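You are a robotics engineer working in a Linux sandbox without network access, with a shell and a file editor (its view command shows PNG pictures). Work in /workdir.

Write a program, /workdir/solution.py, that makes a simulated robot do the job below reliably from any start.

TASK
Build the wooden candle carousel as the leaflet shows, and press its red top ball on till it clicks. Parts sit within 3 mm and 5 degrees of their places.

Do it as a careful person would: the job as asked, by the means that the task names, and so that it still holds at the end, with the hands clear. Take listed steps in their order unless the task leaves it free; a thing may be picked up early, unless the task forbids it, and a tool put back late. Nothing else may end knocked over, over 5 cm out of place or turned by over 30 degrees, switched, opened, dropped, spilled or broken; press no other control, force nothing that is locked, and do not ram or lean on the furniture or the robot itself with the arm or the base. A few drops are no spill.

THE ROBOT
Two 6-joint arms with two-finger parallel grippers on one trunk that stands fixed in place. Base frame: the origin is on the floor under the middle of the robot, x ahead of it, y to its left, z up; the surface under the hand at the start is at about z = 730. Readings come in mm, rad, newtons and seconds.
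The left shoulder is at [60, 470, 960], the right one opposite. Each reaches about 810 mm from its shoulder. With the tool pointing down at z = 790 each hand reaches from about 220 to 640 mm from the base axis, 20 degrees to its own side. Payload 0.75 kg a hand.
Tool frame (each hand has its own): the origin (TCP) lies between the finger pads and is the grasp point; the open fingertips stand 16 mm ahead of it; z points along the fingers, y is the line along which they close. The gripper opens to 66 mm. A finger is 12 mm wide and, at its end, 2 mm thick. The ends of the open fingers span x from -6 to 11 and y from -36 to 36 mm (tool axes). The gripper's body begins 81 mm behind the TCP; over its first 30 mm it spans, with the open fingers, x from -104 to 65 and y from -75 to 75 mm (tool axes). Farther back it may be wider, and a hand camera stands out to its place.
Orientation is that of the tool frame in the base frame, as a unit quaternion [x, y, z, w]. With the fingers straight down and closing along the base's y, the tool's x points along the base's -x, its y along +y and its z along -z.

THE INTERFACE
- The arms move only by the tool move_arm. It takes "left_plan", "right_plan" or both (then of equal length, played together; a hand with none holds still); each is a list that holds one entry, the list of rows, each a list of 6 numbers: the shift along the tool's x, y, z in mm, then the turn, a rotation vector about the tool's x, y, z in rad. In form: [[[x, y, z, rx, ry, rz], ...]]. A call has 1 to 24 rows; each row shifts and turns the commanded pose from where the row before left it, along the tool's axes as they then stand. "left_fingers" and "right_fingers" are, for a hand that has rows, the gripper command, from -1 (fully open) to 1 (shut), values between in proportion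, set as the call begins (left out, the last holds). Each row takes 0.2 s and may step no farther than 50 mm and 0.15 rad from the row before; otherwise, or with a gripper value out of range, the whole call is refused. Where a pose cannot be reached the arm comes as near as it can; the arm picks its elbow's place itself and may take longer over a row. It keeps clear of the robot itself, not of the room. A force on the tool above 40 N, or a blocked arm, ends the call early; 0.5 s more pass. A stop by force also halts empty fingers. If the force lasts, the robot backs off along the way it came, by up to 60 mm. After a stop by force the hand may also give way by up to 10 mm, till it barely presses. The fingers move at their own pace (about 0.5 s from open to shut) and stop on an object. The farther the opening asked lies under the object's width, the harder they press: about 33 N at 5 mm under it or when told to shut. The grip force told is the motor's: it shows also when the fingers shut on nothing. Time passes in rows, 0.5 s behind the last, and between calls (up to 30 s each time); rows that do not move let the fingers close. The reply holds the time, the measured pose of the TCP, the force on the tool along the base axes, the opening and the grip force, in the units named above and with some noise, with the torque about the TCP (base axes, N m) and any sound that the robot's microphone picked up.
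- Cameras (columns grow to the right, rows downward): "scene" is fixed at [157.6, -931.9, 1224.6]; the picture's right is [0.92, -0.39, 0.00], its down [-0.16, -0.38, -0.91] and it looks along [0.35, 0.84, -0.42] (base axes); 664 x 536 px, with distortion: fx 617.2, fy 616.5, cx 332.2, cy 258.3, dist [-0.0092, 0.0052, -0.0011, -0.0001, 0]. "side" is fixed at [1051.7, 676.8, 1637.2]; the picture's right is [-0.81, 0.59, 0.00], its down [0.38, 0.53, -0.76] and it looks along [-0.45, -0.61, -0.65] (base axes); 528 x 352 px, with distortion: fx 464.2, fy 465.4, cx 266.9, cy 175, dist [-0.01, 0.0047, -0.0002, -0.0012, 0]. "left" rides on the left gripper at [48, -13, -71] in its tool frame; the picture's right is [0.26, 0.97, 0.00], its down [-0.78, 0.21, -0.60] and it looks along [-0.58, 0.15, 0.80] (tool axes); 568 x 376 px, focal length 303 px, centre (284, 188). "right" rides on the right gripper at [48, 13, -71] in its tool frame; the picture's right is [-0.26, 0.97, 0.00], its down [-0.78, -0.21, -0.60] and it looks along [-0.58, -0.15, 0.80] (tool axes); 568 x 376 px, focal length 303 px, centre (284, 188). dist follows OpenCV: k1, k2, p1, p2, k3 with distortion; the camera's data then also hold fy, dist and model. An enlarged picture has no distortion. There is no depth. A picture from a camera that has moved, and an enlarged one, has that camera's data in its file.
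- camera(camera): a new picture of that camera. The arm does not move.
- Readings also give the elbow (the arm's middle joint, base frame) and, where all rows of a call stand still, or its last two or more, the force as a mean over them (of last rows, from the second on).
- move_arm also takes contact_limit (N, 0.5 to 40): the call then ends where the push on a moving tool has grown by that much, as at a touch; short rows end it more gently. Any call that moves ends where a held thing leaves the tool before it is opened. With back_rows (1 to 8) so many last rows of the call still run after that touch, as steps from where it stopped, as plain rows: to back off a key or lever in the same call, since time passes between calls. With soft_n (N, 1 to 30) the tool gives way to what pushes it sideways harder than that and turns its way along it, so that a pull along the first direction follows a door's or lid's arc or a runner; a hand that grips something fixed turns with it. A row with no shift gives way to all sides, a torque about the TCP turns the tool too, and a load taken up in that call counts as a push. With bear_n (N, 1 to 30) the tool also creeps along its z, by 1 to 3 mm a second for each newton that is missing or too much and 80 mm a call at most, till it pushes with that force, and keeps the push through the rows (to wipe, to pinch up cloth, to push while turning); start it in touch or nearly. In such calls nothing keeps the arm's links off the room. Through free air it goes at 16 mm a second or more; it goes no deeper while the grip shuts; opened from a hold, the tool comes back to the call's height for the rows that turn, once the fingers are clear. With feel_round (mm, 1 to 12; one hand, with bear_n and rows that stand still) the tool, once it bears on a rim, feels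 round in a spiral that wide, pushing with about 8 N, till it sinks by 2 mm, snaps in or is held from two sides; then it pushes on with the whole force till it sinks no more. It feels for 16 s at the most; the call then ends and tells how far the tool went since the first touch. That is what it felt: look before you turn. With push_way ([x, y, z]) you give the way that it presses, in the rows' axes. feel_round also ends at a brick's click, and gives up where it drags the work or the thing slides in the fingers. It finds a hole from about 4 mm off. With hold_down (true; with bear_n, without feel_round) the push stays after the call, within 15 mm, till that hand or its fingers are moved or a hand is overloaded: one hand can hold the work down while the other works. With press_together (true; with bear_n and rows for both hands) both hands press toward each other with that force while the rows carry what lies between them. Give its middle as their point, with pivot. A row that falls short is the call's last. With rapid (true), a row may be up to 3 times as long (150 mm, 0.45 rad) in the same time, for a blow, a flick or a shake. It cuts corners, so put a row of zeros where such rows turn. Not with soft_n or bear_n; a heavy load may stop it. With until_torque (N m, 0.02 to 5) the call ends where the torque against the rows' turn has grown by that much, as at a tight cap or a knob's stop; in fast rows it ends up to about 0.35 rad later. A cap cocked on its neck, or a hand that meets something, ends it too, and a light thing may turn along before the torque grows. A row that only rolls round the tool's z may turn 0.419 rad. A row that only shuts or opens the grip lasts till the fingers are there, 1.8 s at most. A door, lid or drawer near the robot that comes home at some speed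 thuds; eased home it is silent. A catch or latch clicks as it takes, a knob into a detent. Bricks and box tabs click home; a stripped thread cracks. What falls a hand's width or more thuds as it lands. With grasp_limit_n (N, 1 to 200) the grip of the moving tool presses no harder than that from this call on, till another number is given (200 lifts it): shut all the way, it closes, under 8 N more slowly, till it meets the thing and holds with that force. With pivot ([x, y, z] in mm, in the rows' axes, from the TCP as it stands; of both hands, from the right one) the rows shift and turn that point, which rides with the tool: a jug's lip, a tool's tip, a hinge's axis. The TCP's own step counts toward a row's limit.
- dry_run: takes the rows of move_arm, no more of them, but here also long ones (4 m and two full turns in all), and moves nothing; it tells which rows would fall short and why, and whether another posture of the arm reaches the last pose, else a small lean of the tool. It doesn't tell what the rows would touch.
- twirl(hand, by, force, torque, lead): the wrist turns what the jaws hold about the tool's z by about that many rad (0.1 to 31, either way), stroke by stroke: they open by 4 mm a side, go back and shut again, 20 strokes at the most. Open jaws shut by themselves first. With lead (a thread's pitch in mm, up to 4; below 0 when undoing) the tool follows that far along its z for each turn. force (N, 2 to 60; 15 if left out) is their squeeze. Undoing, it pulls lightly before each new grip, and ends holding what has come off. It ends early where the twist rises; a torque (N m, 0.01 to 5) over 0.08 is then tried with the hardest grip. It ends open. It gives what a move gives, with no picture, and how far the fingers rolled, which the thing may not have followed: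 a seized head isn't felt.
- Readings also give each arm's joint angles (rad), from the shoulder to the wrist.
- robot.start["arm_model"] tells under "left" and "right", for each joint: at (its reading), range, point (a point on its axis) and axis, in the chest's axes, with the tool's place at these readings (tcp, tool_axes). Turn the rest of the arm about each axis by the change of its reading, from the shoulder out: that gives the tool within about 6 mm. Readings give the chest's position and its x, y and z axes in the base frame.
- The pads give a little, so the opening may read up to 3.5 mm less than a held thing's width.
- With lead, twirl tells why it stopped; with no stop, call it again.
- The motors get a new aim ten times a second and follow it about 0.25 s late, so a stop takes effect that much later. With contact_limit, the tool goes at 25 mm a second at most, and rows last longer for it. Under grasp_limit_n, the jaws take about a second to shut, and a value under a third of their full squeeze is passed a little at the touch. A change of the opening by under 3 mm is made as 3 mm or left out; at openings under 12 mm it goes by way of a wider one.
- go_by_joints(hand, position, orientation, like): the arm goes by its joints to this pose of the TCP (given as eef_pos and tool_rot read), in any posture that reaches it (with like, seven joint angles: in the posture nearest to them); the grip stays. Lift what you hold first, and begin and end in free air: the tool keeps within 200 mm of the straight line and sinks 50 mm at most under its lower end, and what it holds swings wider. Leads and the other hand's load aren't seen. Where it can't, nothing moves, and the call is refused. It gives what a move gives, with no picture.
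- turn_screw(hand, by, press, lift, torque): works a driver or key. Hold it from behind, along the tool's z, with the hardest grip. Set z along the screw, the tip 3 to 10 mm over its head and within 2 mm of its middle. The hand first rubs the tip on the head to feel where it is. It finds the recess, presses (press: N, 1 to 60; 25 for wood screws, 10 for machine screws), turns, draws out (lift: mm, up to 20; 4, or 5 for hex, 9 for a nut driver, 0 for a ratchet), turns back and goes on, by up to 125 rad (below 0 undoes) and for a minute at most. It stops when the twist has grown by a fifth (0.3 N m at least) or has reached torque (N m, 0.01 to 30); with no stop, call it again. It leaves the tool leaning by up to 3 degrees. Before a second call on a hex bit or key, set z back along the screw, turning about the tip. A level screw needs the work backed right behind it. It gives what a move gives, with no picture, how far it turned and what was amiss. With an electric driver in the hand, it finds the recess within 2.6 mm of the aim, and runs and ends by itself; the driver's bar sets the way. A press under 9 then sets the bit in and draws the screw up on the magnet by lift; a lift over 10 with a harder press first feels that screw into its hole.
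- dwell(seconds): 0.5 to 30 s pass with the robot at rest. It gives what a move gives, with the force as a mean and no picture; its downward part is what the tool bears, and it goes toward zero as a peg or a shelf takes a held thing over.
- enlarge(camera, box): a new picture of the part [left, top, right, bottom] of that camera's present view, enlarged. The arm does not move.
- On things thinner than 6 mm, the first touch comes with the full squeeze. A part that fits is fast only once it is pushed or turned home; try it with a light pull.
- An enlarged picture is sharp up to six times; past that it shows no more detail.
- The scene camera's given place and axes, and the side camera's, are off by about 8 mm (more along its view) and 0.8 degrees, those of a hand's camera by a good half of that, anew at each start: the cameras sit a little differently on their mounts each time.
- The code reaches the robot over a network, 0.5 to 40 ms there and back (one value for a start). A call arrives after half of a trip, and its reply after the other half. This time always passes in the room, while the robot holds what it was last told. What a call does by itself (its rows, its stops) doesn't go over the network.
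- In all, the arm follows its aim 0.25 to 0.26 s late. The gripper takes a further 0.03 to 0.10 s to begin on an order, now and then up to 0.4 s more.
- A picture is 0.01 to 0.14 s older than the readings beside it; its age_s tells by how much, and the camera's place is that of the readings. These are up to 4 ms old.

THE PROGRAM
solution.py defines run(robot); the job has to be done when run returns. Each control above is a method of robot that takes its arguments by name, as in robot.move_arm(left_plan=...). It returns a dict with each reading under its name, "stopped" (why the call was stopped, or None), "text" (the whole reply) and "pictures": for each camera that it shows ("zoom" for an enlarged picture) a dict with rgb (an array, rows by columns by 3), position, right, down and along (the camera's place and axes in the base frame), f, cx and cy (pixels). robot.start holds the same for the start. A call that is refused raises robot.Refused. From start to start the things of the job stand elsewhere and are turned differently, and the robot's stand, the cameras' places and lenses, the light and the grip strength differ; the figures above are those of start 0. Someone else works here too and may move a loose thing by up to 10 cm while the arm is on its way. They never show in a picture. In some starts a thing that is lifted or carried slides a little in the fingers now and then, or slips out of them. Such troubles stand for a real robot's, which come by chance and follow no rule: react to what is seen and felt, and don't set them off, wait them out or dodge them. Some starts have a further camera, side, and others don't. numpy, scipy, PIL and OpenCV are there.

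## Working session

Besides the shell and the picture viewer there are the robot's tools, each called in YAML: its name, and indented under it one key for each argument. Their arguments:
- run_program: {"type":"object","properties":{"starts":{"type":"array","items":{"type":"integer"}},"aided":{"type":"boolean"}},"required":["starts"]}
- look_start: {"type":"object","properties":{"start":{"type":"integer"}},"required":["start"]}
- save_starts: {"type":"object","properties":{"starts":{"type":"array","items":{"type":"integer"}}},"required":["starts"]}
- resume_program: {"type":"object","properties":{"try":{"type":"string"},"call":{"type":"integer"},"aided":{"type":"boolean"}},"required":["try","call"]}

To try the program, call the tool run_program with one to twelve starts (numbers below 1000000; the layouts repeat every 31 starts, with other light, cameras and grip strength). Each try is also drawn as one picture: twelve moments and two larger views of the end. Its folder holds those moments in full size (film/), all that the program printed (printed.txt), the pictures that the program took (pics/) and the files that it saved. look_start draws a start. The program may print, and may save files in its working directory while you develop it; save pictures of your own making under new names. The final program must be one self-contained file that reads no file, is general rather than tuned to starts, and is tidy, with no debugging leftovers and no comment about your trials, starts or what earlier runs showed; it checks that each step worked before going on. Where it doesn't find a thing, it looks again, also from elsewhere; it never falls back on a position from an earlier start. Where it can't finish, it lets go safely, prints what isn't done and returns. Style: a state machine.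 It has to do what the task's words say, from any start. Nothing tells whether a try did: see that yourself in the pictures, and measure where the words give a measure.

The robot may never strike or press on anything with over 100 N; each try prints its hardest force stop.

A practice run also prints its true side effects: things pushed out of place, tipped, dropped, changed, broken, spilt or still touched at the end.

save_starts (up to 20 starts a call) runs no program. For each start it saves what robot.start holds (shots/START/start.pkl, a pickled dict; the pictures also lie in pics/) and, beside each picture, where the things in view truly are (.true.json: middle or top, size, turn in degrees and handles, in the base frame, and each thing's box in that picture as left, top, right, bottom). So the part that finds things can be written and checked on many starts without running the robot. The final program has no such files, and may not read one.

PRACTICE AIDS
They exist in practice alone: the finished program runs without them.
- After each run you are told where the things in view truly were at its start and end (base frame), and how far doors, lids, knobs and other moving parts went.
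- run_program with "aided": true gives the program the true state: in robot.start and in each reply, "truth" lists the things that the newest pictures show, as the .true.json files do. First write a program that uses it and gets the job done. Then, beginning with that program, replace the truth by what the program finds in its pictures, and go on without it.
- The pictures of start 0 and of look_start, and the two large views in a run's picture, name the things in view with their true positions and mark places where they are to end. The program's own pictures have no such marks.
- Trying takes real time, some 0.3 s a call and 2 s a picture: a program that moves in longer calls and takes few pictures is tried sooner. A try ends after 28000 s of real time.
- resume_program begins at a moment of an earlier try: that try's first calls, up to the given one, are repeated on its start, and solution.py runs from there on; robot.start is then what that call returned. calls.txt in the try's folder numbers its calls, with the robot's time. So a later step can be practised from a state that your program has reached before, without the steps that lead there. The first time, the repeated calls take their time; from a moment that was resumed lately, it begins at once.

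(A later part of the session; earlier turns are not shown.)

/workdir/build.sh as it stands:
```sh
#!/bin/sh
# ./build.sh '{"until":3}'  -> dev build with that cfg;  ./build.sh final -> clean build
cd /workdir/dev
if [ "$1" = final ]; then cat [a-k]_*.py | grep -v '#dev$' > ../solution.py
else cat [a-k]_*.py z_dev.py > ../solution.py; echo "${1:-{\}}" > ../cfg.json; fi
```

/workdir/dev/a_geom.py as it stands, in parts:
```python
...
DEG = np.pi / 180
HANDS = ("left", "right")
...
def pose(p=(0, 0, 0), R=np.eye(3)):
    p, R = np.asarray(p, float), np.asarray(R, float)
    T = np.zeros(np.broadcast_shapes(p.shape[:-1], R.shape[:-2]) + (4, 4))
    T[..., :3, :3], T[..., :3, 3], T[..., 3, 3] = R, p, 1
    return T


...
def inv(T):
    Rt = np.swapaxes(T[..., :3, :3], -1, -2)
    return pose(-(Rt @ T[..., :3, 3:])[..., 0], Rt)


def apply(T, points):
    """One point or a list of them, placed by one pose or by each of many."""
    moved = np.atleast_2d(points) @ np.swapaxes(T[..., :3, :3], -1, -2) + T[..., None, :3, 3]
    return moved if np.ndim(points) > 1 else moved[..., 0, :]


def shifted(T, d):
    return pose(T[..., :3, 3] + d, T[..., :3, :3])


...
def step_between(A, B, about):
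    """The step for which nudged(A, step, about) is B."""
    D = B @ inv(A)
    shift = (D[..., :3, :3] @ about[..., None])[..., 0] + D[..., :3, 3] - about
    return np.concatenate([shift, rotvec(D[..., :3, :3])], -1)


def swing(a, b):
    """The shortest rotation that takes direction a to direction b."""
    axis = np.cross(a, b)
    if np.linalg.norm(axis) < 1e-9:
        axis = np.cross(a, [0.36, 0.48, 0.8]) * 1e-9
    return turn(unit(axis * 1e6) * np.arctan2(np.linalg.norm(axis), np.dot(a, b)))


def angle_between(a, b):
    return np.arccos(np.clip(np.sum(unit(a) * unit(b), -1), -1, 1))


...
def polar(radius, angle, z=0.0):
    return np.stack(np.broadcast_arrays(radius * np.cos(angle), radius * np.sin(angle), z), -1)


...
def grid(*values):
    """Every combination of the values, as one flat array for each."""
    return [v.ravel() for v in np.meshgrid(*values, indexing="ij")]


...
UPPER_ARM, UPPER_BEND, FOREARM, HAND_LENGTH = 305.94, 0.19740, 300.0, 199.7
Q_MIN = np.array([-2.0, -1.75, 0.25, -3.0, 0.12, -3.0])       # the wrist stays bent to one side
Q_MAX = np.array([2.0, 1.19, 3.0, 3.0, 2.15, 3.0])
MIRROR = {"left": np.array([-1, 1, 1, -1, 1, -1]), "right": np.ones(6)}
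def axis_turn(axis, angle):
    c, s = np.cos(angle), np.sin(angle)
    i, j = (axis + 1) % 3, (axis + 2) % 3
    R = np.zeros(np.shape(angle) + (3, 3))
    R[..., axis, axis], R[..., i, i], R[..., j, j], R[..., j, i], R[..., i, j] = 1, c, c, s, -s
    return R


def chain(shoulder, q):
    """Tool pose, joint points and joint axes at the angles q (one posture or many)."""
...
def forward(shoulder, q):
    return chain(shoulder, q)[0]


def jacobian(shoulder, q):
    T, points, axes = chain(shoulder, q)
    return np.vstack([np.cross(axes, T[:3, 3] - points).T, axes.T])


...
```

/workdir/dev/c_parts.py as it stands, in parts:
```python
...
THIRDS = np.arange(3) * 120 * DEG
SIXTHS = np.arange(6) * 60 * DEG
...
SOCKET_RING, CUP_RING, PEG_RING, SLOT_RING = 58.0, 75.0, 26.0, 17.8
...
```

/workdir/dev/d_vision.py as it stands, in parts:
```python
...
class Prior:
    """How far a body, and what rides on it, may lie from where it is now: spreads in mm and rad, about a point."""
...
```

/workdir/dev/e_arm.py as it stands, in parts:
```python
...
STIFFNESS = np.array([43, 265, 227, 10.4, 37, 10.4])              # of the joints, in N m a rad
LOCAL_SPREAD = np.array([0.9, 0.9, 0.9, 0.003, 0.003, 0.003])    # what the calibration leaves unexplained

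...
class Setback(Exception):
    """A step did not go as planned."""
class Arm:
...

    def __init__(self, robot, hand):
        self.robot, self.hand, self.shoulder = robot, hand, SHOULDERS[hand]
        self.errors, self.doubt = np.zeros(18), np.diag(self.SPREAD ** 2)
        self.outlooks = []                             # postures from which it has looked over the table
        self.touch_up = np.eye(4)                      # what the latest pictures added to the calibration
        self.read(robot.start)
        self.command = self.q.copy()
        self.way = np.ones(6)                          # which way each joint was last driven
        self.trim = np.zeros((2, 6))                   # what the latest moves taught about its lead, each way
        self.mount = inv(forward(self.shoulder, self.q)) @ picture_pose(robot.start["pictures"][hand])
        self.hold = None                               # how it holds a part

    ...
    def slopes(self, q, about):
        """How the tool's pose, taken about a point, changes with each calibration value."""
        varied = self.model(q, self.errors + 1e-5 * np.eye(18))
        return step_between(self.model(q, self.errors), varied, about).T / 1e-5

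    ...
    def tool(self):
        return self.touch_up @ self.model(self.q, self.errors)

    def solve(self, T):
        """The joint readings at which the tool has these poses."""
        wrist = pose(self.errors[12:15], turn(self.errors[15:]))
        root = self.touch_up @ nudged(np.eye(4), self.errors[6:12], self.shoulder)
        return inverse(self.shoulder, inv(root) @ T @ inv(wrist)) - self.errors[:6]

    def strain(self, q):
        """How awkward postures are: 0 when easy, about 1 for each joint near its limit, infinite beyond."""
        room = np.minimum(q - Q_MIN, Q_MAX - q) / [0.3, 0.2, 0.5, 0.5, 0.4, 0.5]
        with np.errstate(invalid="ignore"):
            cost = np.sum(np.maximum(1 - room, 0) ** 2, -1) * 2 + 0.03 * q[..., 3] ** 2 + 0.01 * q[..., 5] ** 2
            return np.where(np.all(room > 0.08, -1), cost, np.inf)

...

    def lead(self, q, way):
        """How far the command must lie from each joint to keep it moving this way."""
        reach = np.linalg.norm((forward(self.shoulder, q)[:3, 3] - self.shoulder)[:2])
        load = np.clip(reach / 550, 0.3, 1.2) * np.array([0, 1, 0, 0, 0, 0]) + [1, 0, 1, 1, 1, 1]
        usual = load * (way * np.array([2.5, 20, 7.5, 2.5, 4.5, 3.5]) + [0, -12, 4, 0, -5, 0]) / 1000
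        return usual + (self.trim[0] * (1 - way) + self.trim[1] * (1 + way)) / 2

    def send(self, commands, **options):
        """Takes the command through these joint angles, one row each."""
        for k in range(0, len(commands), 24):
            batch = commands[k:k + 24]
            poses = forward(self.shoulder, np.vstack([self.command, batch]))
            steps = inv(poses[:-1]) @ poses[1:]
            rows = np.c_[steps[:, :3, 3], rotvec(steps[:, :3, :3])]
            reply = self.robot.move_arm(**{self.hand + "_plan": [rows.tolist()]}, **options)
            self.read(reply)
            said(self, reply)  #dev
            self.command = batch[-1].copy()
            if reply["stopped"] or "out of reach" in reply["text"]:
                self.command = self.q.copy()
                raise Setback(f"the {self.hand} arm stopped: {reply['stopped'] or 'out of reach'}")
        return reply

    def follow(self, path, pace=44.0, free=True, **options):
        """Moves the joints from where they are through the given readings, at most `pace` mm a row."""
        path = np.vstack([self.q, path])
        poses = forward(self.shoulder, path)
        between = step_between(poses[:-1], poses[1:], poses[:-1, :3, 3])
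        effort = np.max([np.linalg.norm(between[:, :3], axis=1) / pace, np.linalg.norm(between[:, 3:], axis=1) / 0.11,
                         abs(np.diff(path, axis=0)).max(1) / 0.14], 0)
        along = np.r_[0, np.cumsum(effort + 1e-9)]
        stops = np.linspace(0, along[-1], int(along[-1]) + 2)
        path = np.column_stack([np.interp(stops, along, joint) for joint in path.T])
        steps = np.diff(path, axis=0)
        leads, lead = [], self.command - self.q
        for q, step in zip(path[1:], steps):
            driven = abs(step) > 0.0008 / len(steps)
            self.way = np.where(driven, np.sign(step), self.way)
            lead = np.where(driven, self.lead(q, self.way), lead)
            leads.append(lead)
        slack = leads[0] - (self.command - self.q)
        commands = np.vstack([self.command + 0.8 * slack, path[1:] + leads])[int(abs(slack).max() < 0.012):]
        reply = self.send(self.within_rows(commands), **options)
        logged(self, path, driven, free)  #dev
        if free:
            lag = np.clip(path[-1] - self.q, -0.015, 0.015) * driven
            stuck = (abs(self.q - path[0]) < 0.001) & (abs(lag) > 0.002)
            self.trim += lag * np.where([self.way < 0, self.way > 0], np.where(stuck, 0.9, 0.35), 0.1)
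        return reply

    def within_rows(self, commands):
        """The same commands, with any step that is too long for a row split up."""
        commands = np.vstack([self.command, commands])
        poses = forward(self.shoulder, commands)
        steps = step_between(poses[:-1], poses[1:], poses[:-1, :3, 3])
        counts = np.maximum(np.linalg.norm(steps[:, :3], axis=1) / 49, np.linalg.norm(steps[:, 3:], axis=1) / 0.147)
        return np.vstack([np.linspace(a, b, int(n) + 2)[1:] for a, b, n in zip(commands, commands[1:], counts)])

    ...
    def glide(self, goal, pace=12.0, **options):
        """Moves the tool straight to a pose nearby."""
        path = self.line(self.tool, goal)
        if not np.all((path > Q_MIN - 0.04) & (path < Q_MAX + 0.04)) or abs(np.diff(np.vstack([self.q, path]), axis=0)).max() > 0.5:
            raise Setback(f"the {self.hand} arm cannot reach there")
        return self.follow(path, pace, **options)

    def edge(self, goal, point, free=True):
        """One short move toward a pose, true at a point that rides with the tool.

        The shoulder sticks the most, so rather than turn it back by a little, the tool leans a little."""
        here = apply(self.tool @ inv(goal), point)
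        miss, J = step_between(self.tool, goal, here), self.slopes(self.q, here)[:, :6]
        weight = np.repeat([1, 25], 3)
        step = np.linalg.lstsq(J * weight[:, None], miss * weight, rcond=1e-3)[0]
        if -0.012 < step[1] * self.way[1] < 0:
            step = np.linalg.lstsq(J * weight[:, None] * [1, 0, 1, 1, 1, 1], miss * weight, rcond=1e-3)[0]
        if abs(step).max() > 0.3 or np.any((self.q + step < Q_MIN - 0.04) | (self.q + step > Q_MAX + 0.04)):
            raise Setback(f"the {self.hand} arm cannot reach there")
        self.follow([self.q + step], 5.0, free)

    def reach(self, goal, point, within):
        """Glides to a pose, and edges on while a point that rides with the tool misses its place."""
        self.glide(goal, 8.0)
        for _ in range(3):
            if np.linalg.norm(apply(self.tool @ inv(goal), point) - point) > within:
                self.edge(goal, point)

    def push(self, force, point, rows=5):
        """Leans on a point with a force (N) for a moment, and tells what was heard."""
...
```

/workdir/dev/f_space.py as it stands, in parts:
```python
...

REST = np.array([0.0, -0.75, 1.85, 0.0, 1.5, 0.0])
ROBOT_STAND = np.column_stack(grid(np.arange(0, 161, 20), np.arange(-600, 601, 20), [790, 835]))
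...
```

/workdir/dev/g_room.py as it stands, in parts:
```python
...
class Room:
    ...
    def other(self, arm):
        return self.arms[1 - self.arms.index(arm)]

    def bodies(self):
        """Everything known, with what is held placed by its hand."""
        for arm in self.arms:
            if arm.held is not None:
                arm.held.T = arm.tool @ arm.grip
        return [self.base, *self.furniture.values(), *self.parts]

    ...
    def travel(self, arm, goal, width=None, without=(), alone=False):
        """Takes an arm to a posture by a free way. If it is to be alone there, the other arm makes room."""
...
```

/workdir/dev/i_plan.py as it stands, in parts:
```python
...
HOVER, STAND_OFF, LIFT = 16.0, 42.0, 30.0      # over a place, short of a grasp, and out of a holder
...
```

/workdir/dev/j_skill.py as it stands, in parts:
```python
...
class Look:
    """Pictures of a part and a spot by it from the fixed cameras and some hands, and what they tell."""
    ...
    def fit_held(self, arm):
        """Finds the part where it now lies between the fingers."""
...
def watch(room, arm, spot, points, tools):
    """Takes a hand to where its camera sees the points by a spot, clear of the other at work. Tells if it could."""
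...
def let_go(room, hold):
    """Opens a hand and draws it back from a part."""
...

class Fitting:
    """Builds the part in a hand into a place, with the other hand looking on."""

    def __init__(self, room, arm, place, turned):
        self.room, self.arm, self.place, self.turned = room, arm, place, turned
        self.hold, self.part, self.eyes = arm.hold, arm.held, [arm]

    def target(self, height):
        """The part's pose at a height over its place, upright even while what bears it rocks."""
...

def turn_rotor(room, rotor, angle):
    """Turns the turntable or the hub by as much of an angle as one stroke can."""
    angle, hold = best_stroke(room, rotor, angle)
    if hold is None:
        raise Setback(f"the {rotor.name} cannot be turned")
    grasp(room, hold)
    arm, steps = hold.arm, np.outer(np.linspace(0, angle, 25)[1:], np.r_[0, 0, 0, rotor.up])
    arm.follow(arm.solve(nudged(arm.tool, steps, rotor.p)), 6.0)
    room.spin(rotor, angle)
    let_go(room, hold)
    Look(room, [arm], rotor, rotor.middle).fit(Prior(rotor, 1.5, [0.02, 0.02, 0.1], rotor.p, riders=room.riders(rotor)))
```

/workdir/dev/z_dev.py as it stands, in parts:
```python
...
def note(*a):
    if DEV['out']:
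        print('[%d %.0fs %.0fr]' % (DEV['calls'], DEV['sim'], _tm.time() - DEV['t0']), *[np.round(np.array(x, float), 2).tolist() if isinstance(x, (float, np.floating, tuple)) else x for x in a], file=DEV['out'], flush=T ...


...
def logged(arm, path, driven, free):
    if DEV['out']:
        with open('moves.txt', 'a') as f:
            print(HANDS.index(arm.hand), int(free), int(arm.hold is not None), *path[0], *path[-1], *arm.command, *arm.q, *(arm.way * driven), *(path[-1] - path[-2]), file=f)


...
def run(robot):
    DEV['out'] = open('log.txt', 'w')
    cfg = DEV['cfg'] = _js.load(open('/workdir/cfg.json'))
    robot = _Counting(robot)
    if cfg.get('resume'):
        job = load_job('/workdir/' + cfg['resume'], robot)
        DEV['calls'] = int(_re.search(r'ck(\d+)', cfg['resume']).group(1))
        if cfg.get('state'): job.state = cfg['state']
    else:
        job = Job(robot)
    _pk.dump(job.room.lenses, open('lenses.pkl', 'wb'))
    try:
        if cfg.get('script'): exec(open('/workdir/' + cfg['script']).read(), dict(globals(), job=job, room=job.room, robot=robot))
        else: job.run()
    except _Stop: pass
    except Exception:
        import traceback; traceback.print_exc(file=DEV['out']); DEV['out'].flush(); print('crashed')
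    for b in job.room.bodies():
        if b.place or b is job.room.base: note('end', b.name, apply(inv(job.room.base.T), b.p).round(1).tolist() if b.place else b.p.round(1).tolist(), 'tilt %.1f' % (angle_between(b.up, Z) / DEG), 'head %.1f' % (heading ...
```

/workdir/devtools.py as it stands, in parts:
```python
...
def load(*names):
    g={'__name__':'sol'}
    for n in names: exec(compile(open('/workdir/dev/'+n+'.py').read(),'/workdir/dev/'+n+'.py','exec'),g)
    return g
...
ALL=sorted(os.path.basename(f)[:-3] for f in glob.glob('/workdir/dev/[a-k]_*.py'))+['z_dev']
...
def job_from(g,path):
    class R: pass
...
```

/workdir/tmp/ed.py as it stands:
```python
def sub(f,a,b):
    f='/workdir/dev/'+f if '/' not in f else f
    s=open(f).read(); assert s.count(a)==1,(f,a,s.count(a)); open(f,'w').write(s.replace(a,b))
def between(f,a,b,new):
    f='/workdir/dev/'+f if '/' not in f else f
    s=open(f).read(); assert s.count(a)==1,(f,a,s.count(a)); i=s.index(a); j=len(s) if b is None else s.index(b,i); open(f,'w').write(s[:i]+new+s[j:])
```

View /workdir/tmp/o.png

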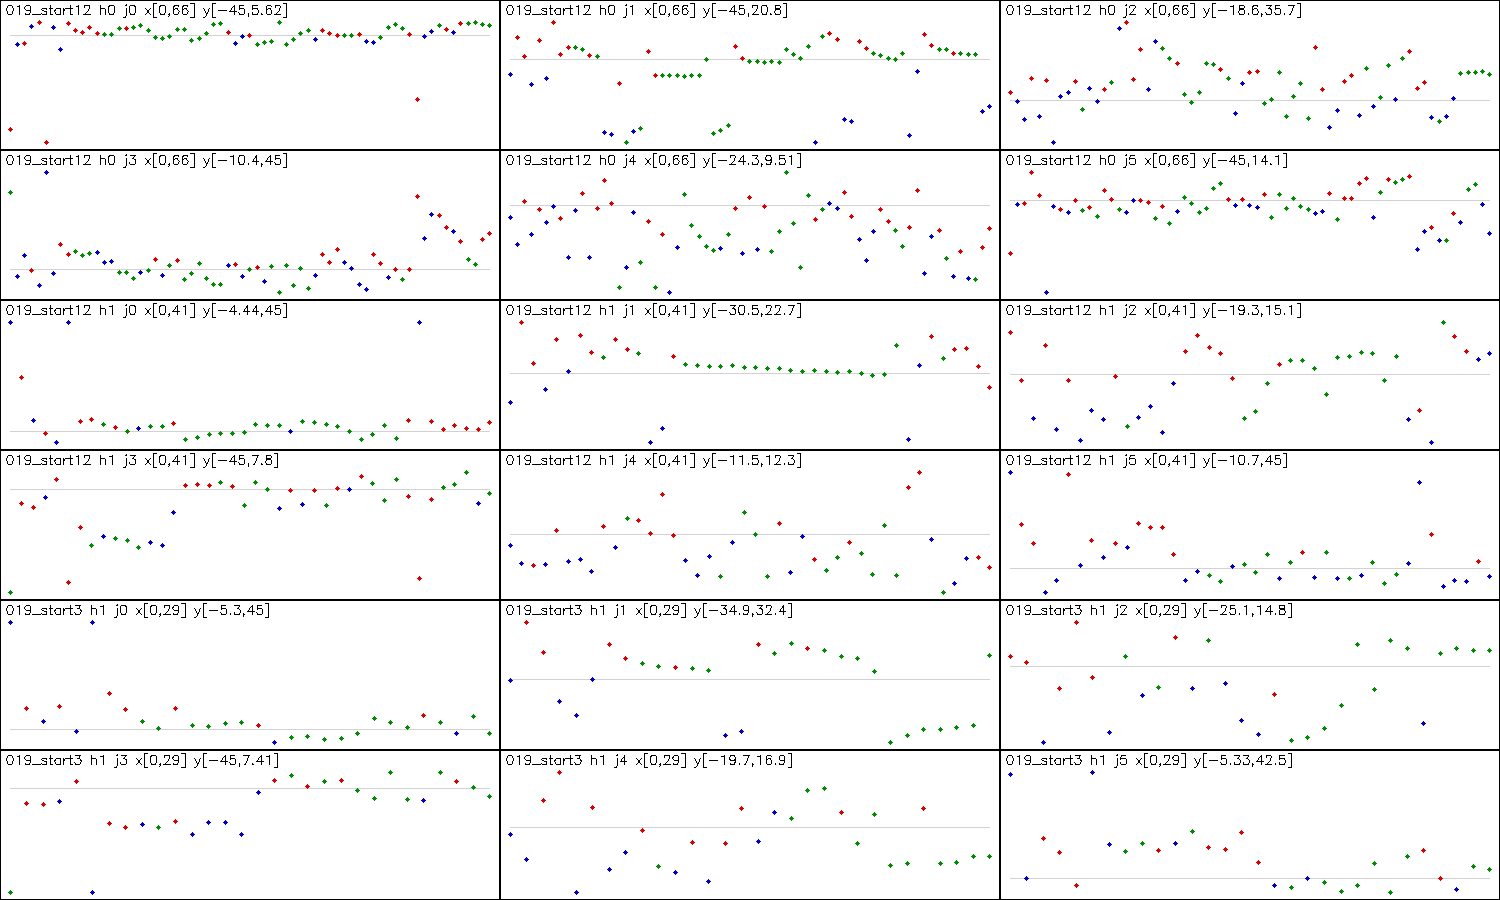

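```bash
cd /workdir && cat > tmp/a6.py <<'E'
from devtools import *
g=load('a_geom');globals().update(g)
np.set_printoptions(precision=1,formatter={'float':lambda x:'%6.1f'%x})
SH=[np.array([60.0, 470, 960]),np.array([60.0, -470, 960])]
def grav(sh,q):
    T,pts,ax=chain(sh,q)
    ms=[(0.8,(pts[1]+pts[2])/2,2),(0.7,(pts[2]+pts[3])/2,3),(0.3,pts[3],4),(0.75,apply(T,[0,0,-115]),6)]
    return np.array([sum(m*9.81*np.cross(p-pts[j],-Z)@ax[j] for m,p,n in ms if j<n)/1000 for j in range(6)])
for r in sys.argv[1:]:
    M=np.loadtxt(f'runs/{r}/moves.txt');st=pickle.load(open('shots/%s/start.pkl'%r.split('start')[1],'rb'))
    for h in (0,1):
        m=M[M[:,0]==h];q0,qe,c,q,w,ls=[m[:,3+6*k:9+6*k] for k in range(6)]
        p0=np.array(st[HANDS[h]+'_eef_pos']);A=[];b=[];J_=[]
        for i in range(len(m)):
            if not m[i,1]: continue
            T=forward(SH[h],c[i]);G=np.eye(6);G[:3,3:]=np.cross(np.eye(3),T[:3,3]-p0).T
            K=np.linalg.solve(jacobian(SH[h],c[i]),G);gr=grav(SH[h],q[i])
            for j in range(6):
                if w[i,j]*(q-q0)[i,j]>0.003 and w[i,j]*ls[i,j]>0.001:
                    a=np.zeros(30);a[:6]=K[j]*[1,1,1,1e-3,1e-3,1e-3]*1e3;a[6+j]=-w[i,j];a[12+j]=-w[i,j]*abs(gr[j]);a[18+j]=gr[j];a[24+j]=1
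                    A.append(a);b.append((q-c)[i,j]*1e3);J_.append(j)
        A,b,J_=np.array(A),np.array(b),np.array(J_)
        if len(b)<60: continue
        sd=np.r_[[10]*3,[20]*3,[10]*6,[5]*6,[5]*6,[0.5]*6]
        wt=np.ones(len(b))
        for it in range(5):
            x=np.linalg.solve((A.T*wt)@A/9+np.diag(1/sd**2),(A.T*wt)@b/9);res=b-A@x;wt=1/(1+(res/8)**2)
        print(r,h,len(b),'D',x[:6],'\n  play',x[6:12],'\n  load',x[12:18],'\n  sag ',x[18:24],'\n  rms ',np.array([res[J_==j].std() for j in range(6)]),' start rot',np.array(st[HANDS[h]+'_tool_rot'])*2e3)
E
./py tmp/a6.py 019_start12 019_start3
```

```text
019_start12 0 219 D [  -0.2    0.4    7.3  -14.7  -10.1    1.3] 
  play [   1.9   13.9    5.8    0.7    4.7    3.4] 
  load [   0.0    0.9    0.2    7.1   -3.6    0.0] 
  sag  [   0.0    3.0    0.7    7.5    0.7   -0.0] 
  rms  [   5.6    5.0    8.5    3.9    4.7    6.0]  start rot [   2.0 2000.0   10.0   -8.0]
019_start12 1 139 D [   0.0    0.5    9.8   18.1  -12.3   -0.6] 
  play [   2.9   11.8    3.9    4.4    2.5    4.8] 
  load [   0.0    1.1    0.8    4.1    3.8   -0.0] 
  sag  [   0.0    2.9    1.8    2.6   -2.0    0.0] 
  rms  [   4.5    4.0    5.8    2.5    3.5    3.6]  start rot [  -2.0 2000.0  -12.0   -8.0]
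019_start3 1 91 D [  -0.2   -1.0   10.2   13.7  -15.6    0.2] 
  play [   4.7   14.4    0.5    4.0    5.9    4.3] 
  load [   0.0    1.0    1.9   -2.8   -0.9   -0.0] 
  sag  [   0.0    3.0    1.5    2.6    4.2   -0.0] 
  rms  [   2.8    3.9    7.1    3.8    5.1    6.0]  start rot [   0.0 2000.0  -10.0  -10.0]
```

```bash
cd /workdir && cat > tmp/a7.py <<'E'
from devtools import *
g=load('a_geom');globals().update(g)
np.set_printoptions(precision=1,formatter={'float':lambda x:'%6.1f'%x})
SH=[np.array([60.0, 470, 960]),np.array([60.0, -470, 960])]
def grav(sh,q):
    T,pts,ax=chain(sh,q)
    ms=[(0.8,(pts[1]+pts[2])/2,2),(0.7,(pts[2]+pts[3])/2,3),(0.3,pts[3],4),(0.75,apply(T,[-15,0,-115]),6)]
    return np.array([sum(m*9.81*np.cross(p-pts[j],-Z)@ax[j] for m,p,n in ms if j<n)/1000 for j in range(6)])
sets=[]
for r in sys.argv[1:]:
    M=np.loadtxt(f'runs/{r}/moves.txt');st=pickle.load(open('shots/%s/start.pkl'%r.split('start')[1],'rb'))
    for h in (0,1):
        m=M[M[:,0]==h];q0,qe,c,q,w,ls=[m[:,3+6*k:9+6*k] for k in range(6)]
        p0=np.array(st[HANDS[h]+'_eef_pos']);rows=[]
        for i in range(len(m)):
            if not m[i,1]: continue
            T=forward(SH[h],c[i]);G=np.eye(6);G[:3,3:]=np.cross(np.eye(3),T[:3,3]-p0).T
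            Ji=np.linalg.inv(jacobian(SH[h],c[i]))*[1,1,1,1e-3,1e-3,1e-3]*1e3;G[:3,3:]*=1e-3;K=Ji@G;gr=grav(SH[h],q[i])
            ok=(w[i]*(q-q0)[i]>0.003)&(w[i]*ls[i]>0.001)
            if ok.any(): rows.append((np.c_[K,np.diag(-w[i]),np.diag(-w[i]*abs(gr)),np.diag(gr)][ok],((q-c)[i]*1e3)[ok],Ji[ok],ok,np.abs(ls[i]).max(),gr))
        q00=np.delete(st[HANDS[h]+'_joint angles'],2)*MIRROR[HANDS[h]]
        sets.append((r,h,rows,q00))
def fit(sets,sp,sr,s0,sp2):
    n=len(sets);N=6*n+18;H=np.diag(1/np.r_[np.tile([10]*3+[20]*3,n),[10]*6,[5]*12]**2.);v=np.zeros(N);data=[]
    for k,(r,h,rows,_) in enumerate(sets):
        for A,b,Ji,ok,big,gr in rows:
            a=np.zeros((len(b),N));a[:,6*k:6*k+6]=A[:,:6];a[:,6*n:]=A[:,6:]
            R=(Ji*np.r_[[sp**2]*3,[sr**2]*3])@Ji.T+np.diag((s0**2*np.array([0.3,sp2,1,1,1,1])**2)[ok]);W=np.linalg.inv(R);H+=a.T@W@a;v+=a.T@W@b;data.append((a,b,R,W,ok,big))
    x=np.linalg.solve(H,v);ll=sum((b-a@x)@W@(b-a@x)+np.linalg.slogdet(R)[1] for a,b,R,W,_,_ in data)
    return ll,x,np.sqrt(np.diag(np.linalg.inv(H))),data
from scipy.optimize import minimize
o=minimize(lambda p:fit(sets,*np.exp(p))[0],np.log([0.5,3,1.5,1.5]),method='Nelder-Mead',options=dict(maxfev=120));print('noise',np.exp(o.x)*10,'/10')
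ll,x,sd,data=fit(sets,*np.exp(o.x));n=len(sets)
for k,(r,h,rows,q00) in enumerate(sets):
    T=forward(SH[h],q00);print(r,h,len(rows),'D',x[6*k:6*k+6],'as joints',np.linalg.solve(jacobian(SH[h],q00),x[6*k:6*k+6]*[1,1,1,1e-3,1e-3,1e-3])*1e3,'grav',grav(SH[h],q00)[[1,2,4]])
for k,name in enumerate(('play','load','sag')): print(name,x[6*n+6*k:6*n+6*k+6],'+-',sd[6*n+6*k:6*n+6*k+6])
for s in sets:
    if len(s[2])>20:
        x1=fit([s],*np.exp(o.x))[1];print(s[0],s[1],'play',x1[6:12],'load',x1[13:15],'sag',x1[19:21])
E
./py tmp/a7.py 019_start12 019_start3
```

```text
noise [  10.5   22.4    6.3   11.1] /10
019_start12 0 52 D [   0.0    0.3    8.1  -16.5  -11.2    0.2] as joints [   1.4  -14.1   -7.8   -1.8    2.1    1.2] grav [   6.5    4.2    0.1]
019_start12 1 34 D [  -0.3   -0.0    9.4   16.7  -12.9    0.1] as joints [   0.6  -18.8   -2.3   -0.3   -0.1    0.5] grav [   7.7    4.2    0.1]
019_start3 0 7 D [   0.2    1.1    7.2   -9.3  -15.8    0.0] as joints [   3.0  -13.1   -6.5   -0.8    1.2    2.9] grav [   6.3    4.2    0.1]
019_start3 1 22 D [  -0.0   -0.4   11.3   17.0  -15.4    0.3] as joints [  -0.6  -23.7    2.4    0.4   -1.6   -0.9] grav [   8.6    4.2    0.1]
play [   3.1   12.3    5.3    3.4    4.4    4.5] +- [   0.2    0.8    1.9    0.5    0.4    0.3]
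load [   0.0    1.0    0.7    0.2   -1.7    2.1] +- [   5.0    0.1    0.5    2.1    1.9    4.8]
sag [   0.0    3.1    1.3   11.3    3.5    0.3] +- [   5.0    0.1    0.2    1.5    1.7    4.8]
019_start12 0 play [   2.2   13.6    4.5    2.6    4.0    4.6] load [   1.0    1.1] sag [   3.1    1.1]
019_start12 1 play [   3.5   11.1    5.3    3.8    2.9    4.3] load [   1.1    0.7] sag [   2.8    1.5]
019_start3 1 play [   4.0   14.0   -0.2    3.7    6.8    5.0] load [   0.8    2.4] sag [   2.9    1.3]
```

```bash
cd /workdir && cat > tmp/r2.py <<'E'
from devtools import *
g=load(*ALL);globals().update(g)
job=job_from(g,'runs/019_start12/ck0327_fit.pkl');room=job.room;f=job.plan;arm=room.arms[1]
print(arm.q,arm.command-arm.q)
def fake(commands,**o):
    for k,c in enumerate(commands): print(k+1,c,forward(arm.shoulder,c)[:3,3].round())
    raise SystemExit
arm.send=fake
room.travel(arm,REST)
E
./py tmp/r2.py | sed -n '1p;12,24p'; ./py -c "
import pickle;s=pickle.load(open('shots/0/start.pkl','rb'));print([(j['range']) for j in s['arm_model']['right']['joints']] if 'joints' in s['arm_model']['right'] else s['arm_model']['right'])" | cut -c1-400
```

```text
[ 0.93  0.85  0.68 -0.25  1.65  1.55] [ 0.   -0.01  0.01 -0.   -0.01 -0.  ]
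11 [ 0.49 -0.22  1.25 -0.12  1.57  0.81] [ 384. -326. 1249.]
12 [ 0.44 -0.34  1.31 -0.11  1.56  0.72] [ 358. -355. 1267.]
13 [ 0.38 -0.46  1.38 -0.1   1.55  0.63] [ 328. -383. 1281.]
14 [ 0.33 -0.59  1.45 -0.08  1.55  0.54] [ 295. -407. 1291.]
15 [ 0.27 -0.73  1.53 -0.06  1.54  0.44] [ 259. -429. 1296.]
16 [ 0.21 -0.87  1.6  -0.05  1.53  0.34] [ 223. -445. 1296.]
17 [ 0.15 -1.01  1.67 -0.03  1.52  0.24] [ 187. -457. 1292.]
18 [ 0.09 -1.15  1.75 -0.02  1.51  0.14] [ 153. -465. 1283.]
19 [ 0.03 -1.28  1.82 -0.    1.5   0.05] [ 121. -468. 1271.]
20 [ 0.   -1.3   1.86  0.01  1.49 -0.  ] [ 123. -468. 1260.]
21 [ 0.   -1.19  1.86  0.01  1.49 -0.  ] [ 156. -468. 1251.]
22 [ 0.   -1.08  1.86  0.01  1.49 -0.  ] [ 187. -468. 1239.]
23 [ 0.   -0.97  1.86  0.01  1.49 -0.  ] [ 217. -468. 1224.]
{'at': [0.64682, 0.23527, 0.00017, 1.39452, 0.00035, 1.52559, 0.64472], 'range': [[-3.05433, 3.05433], [-1.81514, 1.22173], [0.0, 0.0], [0.03491, 3.10669], [-3.05433, 3.05433], [-1.8326, 2.19911], [-3.05433, 3.05433]], 'point': [[60.0, -470.0, -48.1], [60.0, -470.0, 0.0], [60.0, -470.0, 0.0], [162.0, -393.0, 277.9], [321.3, -272.6, 266.1], [401.0, -212.5, 260.2], [399.8, -213.3, 155.5]], 'axis': [
```

```bash
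cd /workdir && python3 - <<'E'
import sys; sys.path.insert(0,'tmp')
from ed import *
sub('f_space.py','REST = np.array([0.0, -0.75, 1.85, 0.0, 1.5, 0.0])','REST = np.array([0.0, -0.55, 1.65, 0.0, 1.5, 0.0])')
sub('e_arm.py','''        room = np.minimum(q - Q_MIN, Q_MAX - q) / [0.3, 0.2, 0.5, 0.5, 0.4, 0.5]
''','''        wrist_out = UPPER_ARM * np.sin(q[..., 1:2] + UPPER_BEND) + FOREARM * np.sin(q[..., 1:2] + q[..., 2:3])
        room = np.concatenate([np.minimum(q - Q_MIN, Q_MAX - q) / [0.3, 0.2, 0.5, 0.5, 0.4, 0.5], wrist_out / 100 - 1.1], -1)
''')
sub('e_arm.py','''        self.command = self.q.copy()
        self.way = np.ones(6)                          # which way each joint was last driven
        self.trim = np.zeros((2, 6))                   # what the latest moves taught about its lead, each way
''','''        self.way = np.zeros(6)                         # which way each joint is being driven
        self.play, self.bias, self.servo_doubt = PLAY_OF_JOINTS.copy(), np.zeros(6), np.diag(self.SERVO_SPREAD ** 2)
        self.command = self.q + 0.8 * self.lead(self.q, 0)
''')
sub('e_arm.py','''
    def __init__(self, robot, hand):''','''    # Servo: the shift and turn of the true command from the one reckoned, and each joint's play and bias.
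    SERVO_SPREAD = np.r_[[3] * 3, [0.006] * 3, [0.001, 0.003, 0.002, 0.001, 0.001, 0.001], [0.0005, 0.003, 0.002, 0.002, 0.002, 0.001]]

    def __init__(self, robot, hand):''')
sub('e_arm.py','''LOCAL_SPREAD =''','''PLAY_OF_JOINTS = np.array([3.1, 12.3, 5.3, 3.4, 4.4, 4.5]) / 1000   # half of each one's dead band, unloaded
JITTER = np.repeat([0.8, 0.0025], 3)                              # of the pose at which the motors aim
JOINT_SETS = np.column_stack(grid(*[[0, 1]] * 6))[1:]
LOCAL_SPREAD =''')
between('e_arm.py','    def lead(self','    def send(self','''    def lead(self, q, way):
        """How far the command must lie from each joint to drive it this way, or with 0 to leave it at rest."""
        T, points, axes = chain(self.shoulder, q)
        weights = [(7.8, (points[1] + points[2]) / 2, 2), (6.9, (points[2] + points[3]) / 2, 3), (2.9, points[3], 4),
                   (7.4, apply(T, [-15, 0, -115]), 6)]
        load = sum(w * np.cross(axes, points - p)[:, 2] * (np.arange(6) < n) for w, p, n in weights) / 1000
        return way * (self.play + abs(load) * [0, 0.001, 0.0007, 0, 0, 0]) - load * [0, 0.0031, 0.0013, 0.011, 0.0035, 0] + self.bias

    def learn(self, driven):
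        """Betters the servo's values by where the driven joints have come to."""
        J = jacobian(self.shoulder, self.command)
        to_joints = np.linalg.inv(J)
        about_shoulder = np.eye(6)
        about_shoulder[:3, 3:] = np.cross(np.eye(3), forward(self.shoulder, self.command)[:3, 3] - self.shoulder).T
        H = np.c_[to_joints @ about_shoulder, -np.diag(self.way), -np.eye(6)]
        noise = (to_joints * JITTER ** 2) @ to_joints.T + 1e-6 * np.eye(6)
        miss = (self.q + self.lead(self.q, self.way) - self.command)[driven]
        expected = (H @ self.servo_doubt @ H.T + noise)[np.ix_(driven, driven)]
        if miss @ np.linalg.solve(expected, miss) < 60:
            gain = self.servo_doubt @ H[driven].T @ np.linalg.inv(expected)
            change = gain @ miss
            self.command, self.play, self.bias = self.command + H[:, :6] @ change[:6], self.play + change[6:12], self.bias + change[12:]
            self.servo_doubt = self.servo_doubt - gain @ expected @ gain.T
        self.servo_doubt += np.diag((0.05 * self.SERVO_SPREAD) ** 2)

''')
sub('e_arm.py','''                self.command = self.q.copy()
                raise''','''                self.command, self.servo_doubt = self.q.copy(), np.diag((2 * self.SERVO_SPREAD) ** 2)
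                raise''')
between('e_arm.py','        leads, lead = [], self.command - self.q','    def within_rows','''        ways = np.sign(steps) * (abs(steps) > 0.0004 / len(steps))
        leads = np.array([self.lead(q, way) for q, way in zip(path[1:], ways)])
        slack = leads[0] - (self.command - self.q)
        commands = np.vstack([self.command + 0.8 * slack, path[1:] + leads])[int(len(steps) == 1):]
        reply = self.send(self.within_rows(commands), **options)
        self.way = ways[-1]
        logged(self, path, 1, free)  #dev
        driven = self.way * (path[-1] - path[max(len(path) - 4, 0)]) > 0.0025
        if free and driven.any():
            self.learn(driven)
        return reply

''')
between('e_arm.py','    def edge(self','    def reach(self','''    def edge(self, goal, point, free=True, joints=JOINT_SETS):
        """One short move toward a pose, true at a point that rides with the tool.

        Only those joints are driven that do more good than their jitter does harm; friction holds the rest."""
        here, weight = apply(self.tool @ inv(goal), point), np.array([1, 1, 0.5, 35, 35, 35])
        miss = step_between(self.tool, goal, here) * weight
        J = self.slopes(self.q, here)[:, :6] * weight[:, None] * joints[:, None]
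        steps = np.linalg.pinv(J, 1e-3) @ miss
        jitter = np.sum((J @ np.linalg.inv(jacobian(self.shoulder, self.q)) * JITTER) ** 2, (1, 2))
        doubt = np.sum(np.sum(J ** 2, 1) * (self.play * np.where(steps * self.way > 0, 0.1, 0.3)) ** 2, 1)
        left = np.sum(((J @ steps[..., None])[..., 0] - miss) ** 2, 1)
        step = steps[np.argmin(left + 0.6 * jitter + doubt + 0.03 * joints.sum(1))]
        if abs(step).max() > 0.3 or np.any((self.q + step < Q_MIN - 0.04) | (self.q + step > Q_MAX + 0.04)):
            raise Setback(f"the {self.hand} arm cannot reach there")
        self.follow([self.q + step], 8.0, free)

''')
E
cat > tmp/x4.py <<'E'
arm=room.arms[1]
for arm_ in room.arms: arm_.follow(np.linspace(arm_.q,REST,10))
for name,p,tilt,foot in (('low',(450,-60,850),0.5,115),('far',(540,-30,800),0.7,25),('top',(500,-80,930),0.6,15)):
    d=np.array(p)-arm.shoulder
    T=pose(p,axis_turn(2,np.arctan2(d[1],d[0])+0.5)@axis_turn(1,np.pi-tilt));P=np.array(p)-foot*Z
    arm.follow(np.linspace(arm.q,arm.solve(shifted(T,30*Z)),12))
    def err(h=0): return apply(arm.tool@inv(T),P)-P
    for mode in ('all','best','shoulder'):
        out=[];tries=[];cor=[]
        for rep in range(8):
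            arm.glide(shifted(T,np.array([2*np.cos(rep),2*np.sin(rep),14])),8.0)
            J=arm.slopes(arm.q,P)[:3,1];slant=J/J[2] if mode=='shoulder' else Z
            sets=JOINT_SETS[-1:] if mode=='all' else JOINT_SETS
            arm.edge(shifted(T,3*slant),P+3*slant,True,sets)
            for n in range(7):
                e=err();h=np.clip(e[2],2,5);side=(e-e[2]*slant)[:2]
                if n: cor.append(side)
                if np.hypot(*side)<0.55 and e[2]>1: break
                arm.edge(shifted(T,h*slant),P+h*slant,True,sets)
            tries.append(n);e0=err()
            arm.edge(shifted(T,-2*slant),P-2*slant,True,np.eye(6)[1:2] if mode=='shoulder' else sets)
            e=err();out.append(np.r_[(e-e[2]*slant)[:2]-side,e[2]+2])
        out=np.array(out)
        note(name,mode,'tries',tries,'corr rms',tuple(np.sqrt(np.mean(np.square(cor),0))),'go mean',tuple(out.mean(0)),'rms',tuple(np.sqrt((out**2).mean(0))),'tilt',miss(arm.tool,T,P)[3:])
    note(tuple(arm.play*1e3),tuple(arm.bias*1e3))
E
./build.sh '{"script":"tmp/x4.py"}'; sed -i 's/    for b in job.room.bodies():$/    for b in job.room.bodies() if job.room.base else []:/' dev/z_dev.py; ./build.sh '{"script":"tmp/x4.py"}'; ./py -c "import solution"
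```

```text
(no output)
```

run_program:
  starts: [7]

```text
start 7: the program ran to its end; ended at 420 s after 464 calls; force stops 0; side effects: none; picture: runs/020_start7/film.png
truly, at the start (base frame, mm): carousel base middle [485.0, -100.0, 744.0], turned -90.0 degrees; carousel turntable middle [668.0, -402.0, 820.0], turned 106.0 degrees; little fir tree middle [305.0, 198.0, 759.0], turned 140.0 degrees; turned post middle [420.0, -272.0, 811.0], turned -90.0 degrees; small red candle middle [355.0, -272.0, 773.0], turned -90.0 degrees; little fir tree middle [304.0, 64.0, 759.0], turned 83.0 degrees; turned post middle [420.0, -352.0, 811.0], turned -90.0 degrees; small red candle middle [355.0, -352.0, 773.0], turned -90.0 degrees; little fir tree middle [570.0, 80.0, 767.0], turned -90.0 degrees; turned post middle [420.0, -432.0, 811.0], turned -90.0 degrees; small red candle middle [355.0, -432.0, 773.0], turned -90.0 degrees; three-armed top frame middle [542.0, -300.0, 751.0], turned -90.0 degrees; vane hub middle [370.0, 80.0, 747.0], turned -90.0 degrees; wooden vane middle [350.0, 211.0, 756.0], turned -90.0 degrees; wooden vane middle [396.0, 211.0, 756.0], turned -90.0 degrees; wooden vane middle [442.0, 211.0, 756.0], turned -90.0 degrees
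truly, at the end (base frame, mm): carousel base middle [485.0, -100.0, 744.0], turned -90.0 degrees; carousel turntable middle [668.0, -402.0, 820.0], turned 106.0 degrees; little fir tree middle [305.0, 198.0, 759.0], turned 140.0 degrees; turned post middle [420.0, -272.0, 811.0], turned -90.0 degrees; small red candle middle [355.0, -272.0, 773.0], turned -90.0 degrees; little fir tree middle [304.0, 64.0, 759.0], turned 83.0 degrees; turned post middle [420.0, -352.0, 811.0], turned -90.0 degrees; small red candle middle [355.0, -352.0, 773.0], turned -90.0 degrees; little fir tree middle [570.0, 80.0, 767.0], turned -90.0 degrees; turned post middle [420.0, -432.0, 811.0], turned -90.0 degrees; small red candle middle [355.0, -432.0, 773.0], turned -90.0 degrees; three-armed top frame middle [542.0, -300.0, 751.0], turned -90.0 degrees; vane hub middle [370.0, 80.0, 747.0], turned -90.0 degrees; wooden vane middle [350.0, 211.0, 756.0], turned -90.0 degrees; wooden vane middle [396.0, 211.0, 756.0], turned -90.0 degrees; wooden vane middle [442.0, 211.0, 756.0], turned -90.0 degrees
```

```bash
cd /workdir && W=220 ./lg 020_start7
```

```text
53 low all tries [4 6 0 4 4 0 3 4] corr rms [1.03 0.73] go mean [-0.53 0.36 -0.1] rms [0.75 0.7 0.92] tilt [0.1 -0.1 -0.1]
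112 low best tries [6 1 1 2 6 6 4 6] corr rms [0.66 0.84] go mean [0.26 0.13 0.97] rms [0.77 0.74 1.5] tilt [-0.2 -0.1 0.2]
162 low shoulder tries [0 5 4 4 1 3 6 2] corr rms [0.66 0.76] go mean [-0.03 0.31 0.79] rms [0.37 0.48 2.33] tilt [-0.2 1.2 -0.3]
162 [2.64 11.41 5.86 3.38 4.14 3.79] [0.02 -2.29 -1.99 0.99 -1.99 0.06]
217 far all tries [3 6 3 6 0 2 2 6] corr rms [0.73 0.7] go mean [0.14 0.38 0.05] rms [1.03 0.75 2.39] tilt [-0.2 0.2 0.1]
276 far best tries [6 1 3 2 4 6 6 4] corr rms [0.63 0.65] go mean [0.24 0.21 1.14] rms [0.83 0.9 1.51] tilt [0.1 -0.4 -0.0]
327 far shoulder tries [1 0 6 1 6 6 2 2] corr rms [0.57 0.59] go mean [0.15 0.24 0.63] rms [0.8 0.92 2.46] tilt [1.0 -0.7 -0.5]
327 [2.29 12.94 4.79 3.47 3.82 3.5] [0.03 -1.85 -1.79 0.98 -1.11 0.15]
372 top all tries [6 1 3 0 5 0 4 0] corr rms [0.64 0.53] go mean [-0.68 -0.02 -0.18] rms [1.04 0.61 1.35] tilt [-0.1 0.0 -0.1]
424 top best tries [3 1 0 6 3 0 6 6] corr rms [0.68 0.54] go mean [-0.23 -0.37 -0.03] rms [0.43 0.55 1.13] tilt [-0.6 0.3 0.0]
464 top shoulder tries [4 6 3 0 0 2 1 0] corr rms [0.5 0.44] go mean [-0.11 0.16 -0.33] rms [0.35 0.44 1.57] tilt [-0.3 0.3 0.1]
464 [2.31 11.59 6.08 2.63 3.64 3.13] [0.01 -2.37 -1.4 1.39 0.66 0.39]
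```

```bash
cd /workdir && python3 - <<'E'
import sys; sys.path.insert(0,'tmp')
from ed import *
sub('e_arm.py','def edge(self, goal, point, free=True, joints=JOINT_SETS):','def edge(self, goal, point, free=True):')
sub('e_arm.py','* weight[:, None] * joints[:, None]','* weight[:, None] * JOINT_SETS[:, None]')
sub('e_arm.py','0.03 * joints.sum(1)','0.03 * JOINT_SETS.sum(1)')
sub('e_arm.py','[1, 1, 0.5, 35, 35, 35]','[1, 1, 0.6, 45, 45, 45]')
between('j_skill.py','class Fitting:','def turn_rotor','''FEET = {"frame": polar(SOCKET_RING, THIRDS), "vane": np.array([[-5.0, 0, -11], [5, 0, -11]])}     # what has to find a hole


class Fitting:
    """Builds the part in a hand into a place, with the other hand looking on."""

    def __init__(self, room, arm, place, turned):
        self.room, self.arm, self.place, self.turned = room, arm, place, turned
        self.hold, self.part, self.eyes = arm.hold, arm.held, [arm]
        self.feet = FEET.get(place.kind, np.zeros((1, 3)))
        self.forces = [3, 8, 16, 26, 30]

    def target(self, height):
        """The part's pose at a height over its place, upright even while what bears it rocks."""
        seat = self.room.seat(self.place) @ pose(height * Z) @ self.turned
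        return pose(seat[:3, 3], swing(seat[:3, 2], Z) @ seat[:3, :3])

    def tool(self, height):
        return self.target(height) @ self.hold.T

    def foot(self, height):
        return apply(self.target(height), self.feet.mean(0))

    def misses(self):
        self.room.bodies()
        return apply(inv(self.room.seat(self.place) @ self.turned) @ self.part.T, self.feet) - self.feet

    @property
    def aside(self):
        return np.linalg.norm(self.misses()[:, :2], axis=1).max()

    @property
    def height(self):
        return self.misses()[:, 2].mean()

    def look(self):
        Look(self.room, self.eyes, self.part, self.foot(self.place.gates[-1])).fit_held(self.arm)
        note("  seen", miss(self.part.T, self.target(self.height), self.foot(self.height)), self.aside, self.height, "host tilt", angle_between(self.room.seat(self.place)[:3, 2], Z) / DEG)  #dev

    def step(self, height, free):
        self.arm.edge(self.tool(height), self.foot(height), free)
        note("  step", height, self.aside, self.height)  #dev

    def arrive(self):
        room, arm, top = self.room, self.arm, self.place.depth + HOVER
        room.travel(arm, arm.solve(self.tool(top)), alone=True)
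        mouth = self.foot(self.place.gates[-1])
        points = mouth + np.vstack([polar(7, SIXTHS, z) for z in (2, 10, 20)])
        tools = [self.tool(self.place.depth), self.tool(top), self.tool(0), self.tool(0) @ pose(-STAND_OFF * Z)]
        if watch(room, room.other(arm), mouth, points, tools):
            self.eyes = room.arms

    def thread(self, gate):
        """Brings the part in line just over a gate; if it was seen close to that, goes on through."""
        near = self.height < gate + 7 and self.aside < 2
        for _ in range(6):
            if self.height > gate + 5.5:
                self.step(max(self.height - 8, gate + 3), True)
        for _ in range(4):
            if self.aside > 0.7:
                self.step(np.clip(self.height, gate + 2, gate + 4), self.height > gate + 1)
        for _ in range(3):
            if near and self.aside < 1.3 and self.height > gate - 3:
                self.step(min(self.height - 2.5, gate - 3.5), False)

    def sink(self, enough):
        """Lowers the threaded part, and pushes it where it sticks; tells what was heard."""
        stalls = 0
        while stalls < 2 and self.height > enough and self.aside < 2.5:
            before = self.height
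            self.step(max(before - 4, enough - 2), False)
            stalls += self.height > before - 0.7
        if stalls < 2 or self.part.name == "tree":
            return ""
        if not self.forces:
            raise Setback(f"the {self.part.name} sticks")
        note("push", self.forces[0])  #dev
        return self.arm.push(-self.forces.pop(0) * Z, self.foot(self.height))

    def run(self):
        self.arrive()
        enough = 2.5 if self.part.name == "tree" else 1.0
        for _ in range(20):
            self.look()
            if self.height < enough and self.aside < 2:
                break
            gates = [gate for gate in self.place.gates if gate < self.height + 2.5]
            if gates or self.aside > 2.5:
                self.thread(max(gates, default=self.place.gates[-1]))
            else:
                self.sink(enough)
        else:
            raise Setback(f"the {self.part.name} does not go in")
        let_go(self.room, self.hold)
        self.part.place = self.place
        share = Look(self.room, self.eyes, self.part, self.part.p).fit(Prior(self.part, 1.5, 0.04), Prior(self.part, 4, 0.15))
        note("built", miss(self.part.T, self.target(0), self.part.p), share)  #dev


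''')
E
./build.sh '{"until":12}'; ./py -c "import solution"
```

```text
(no output)
```

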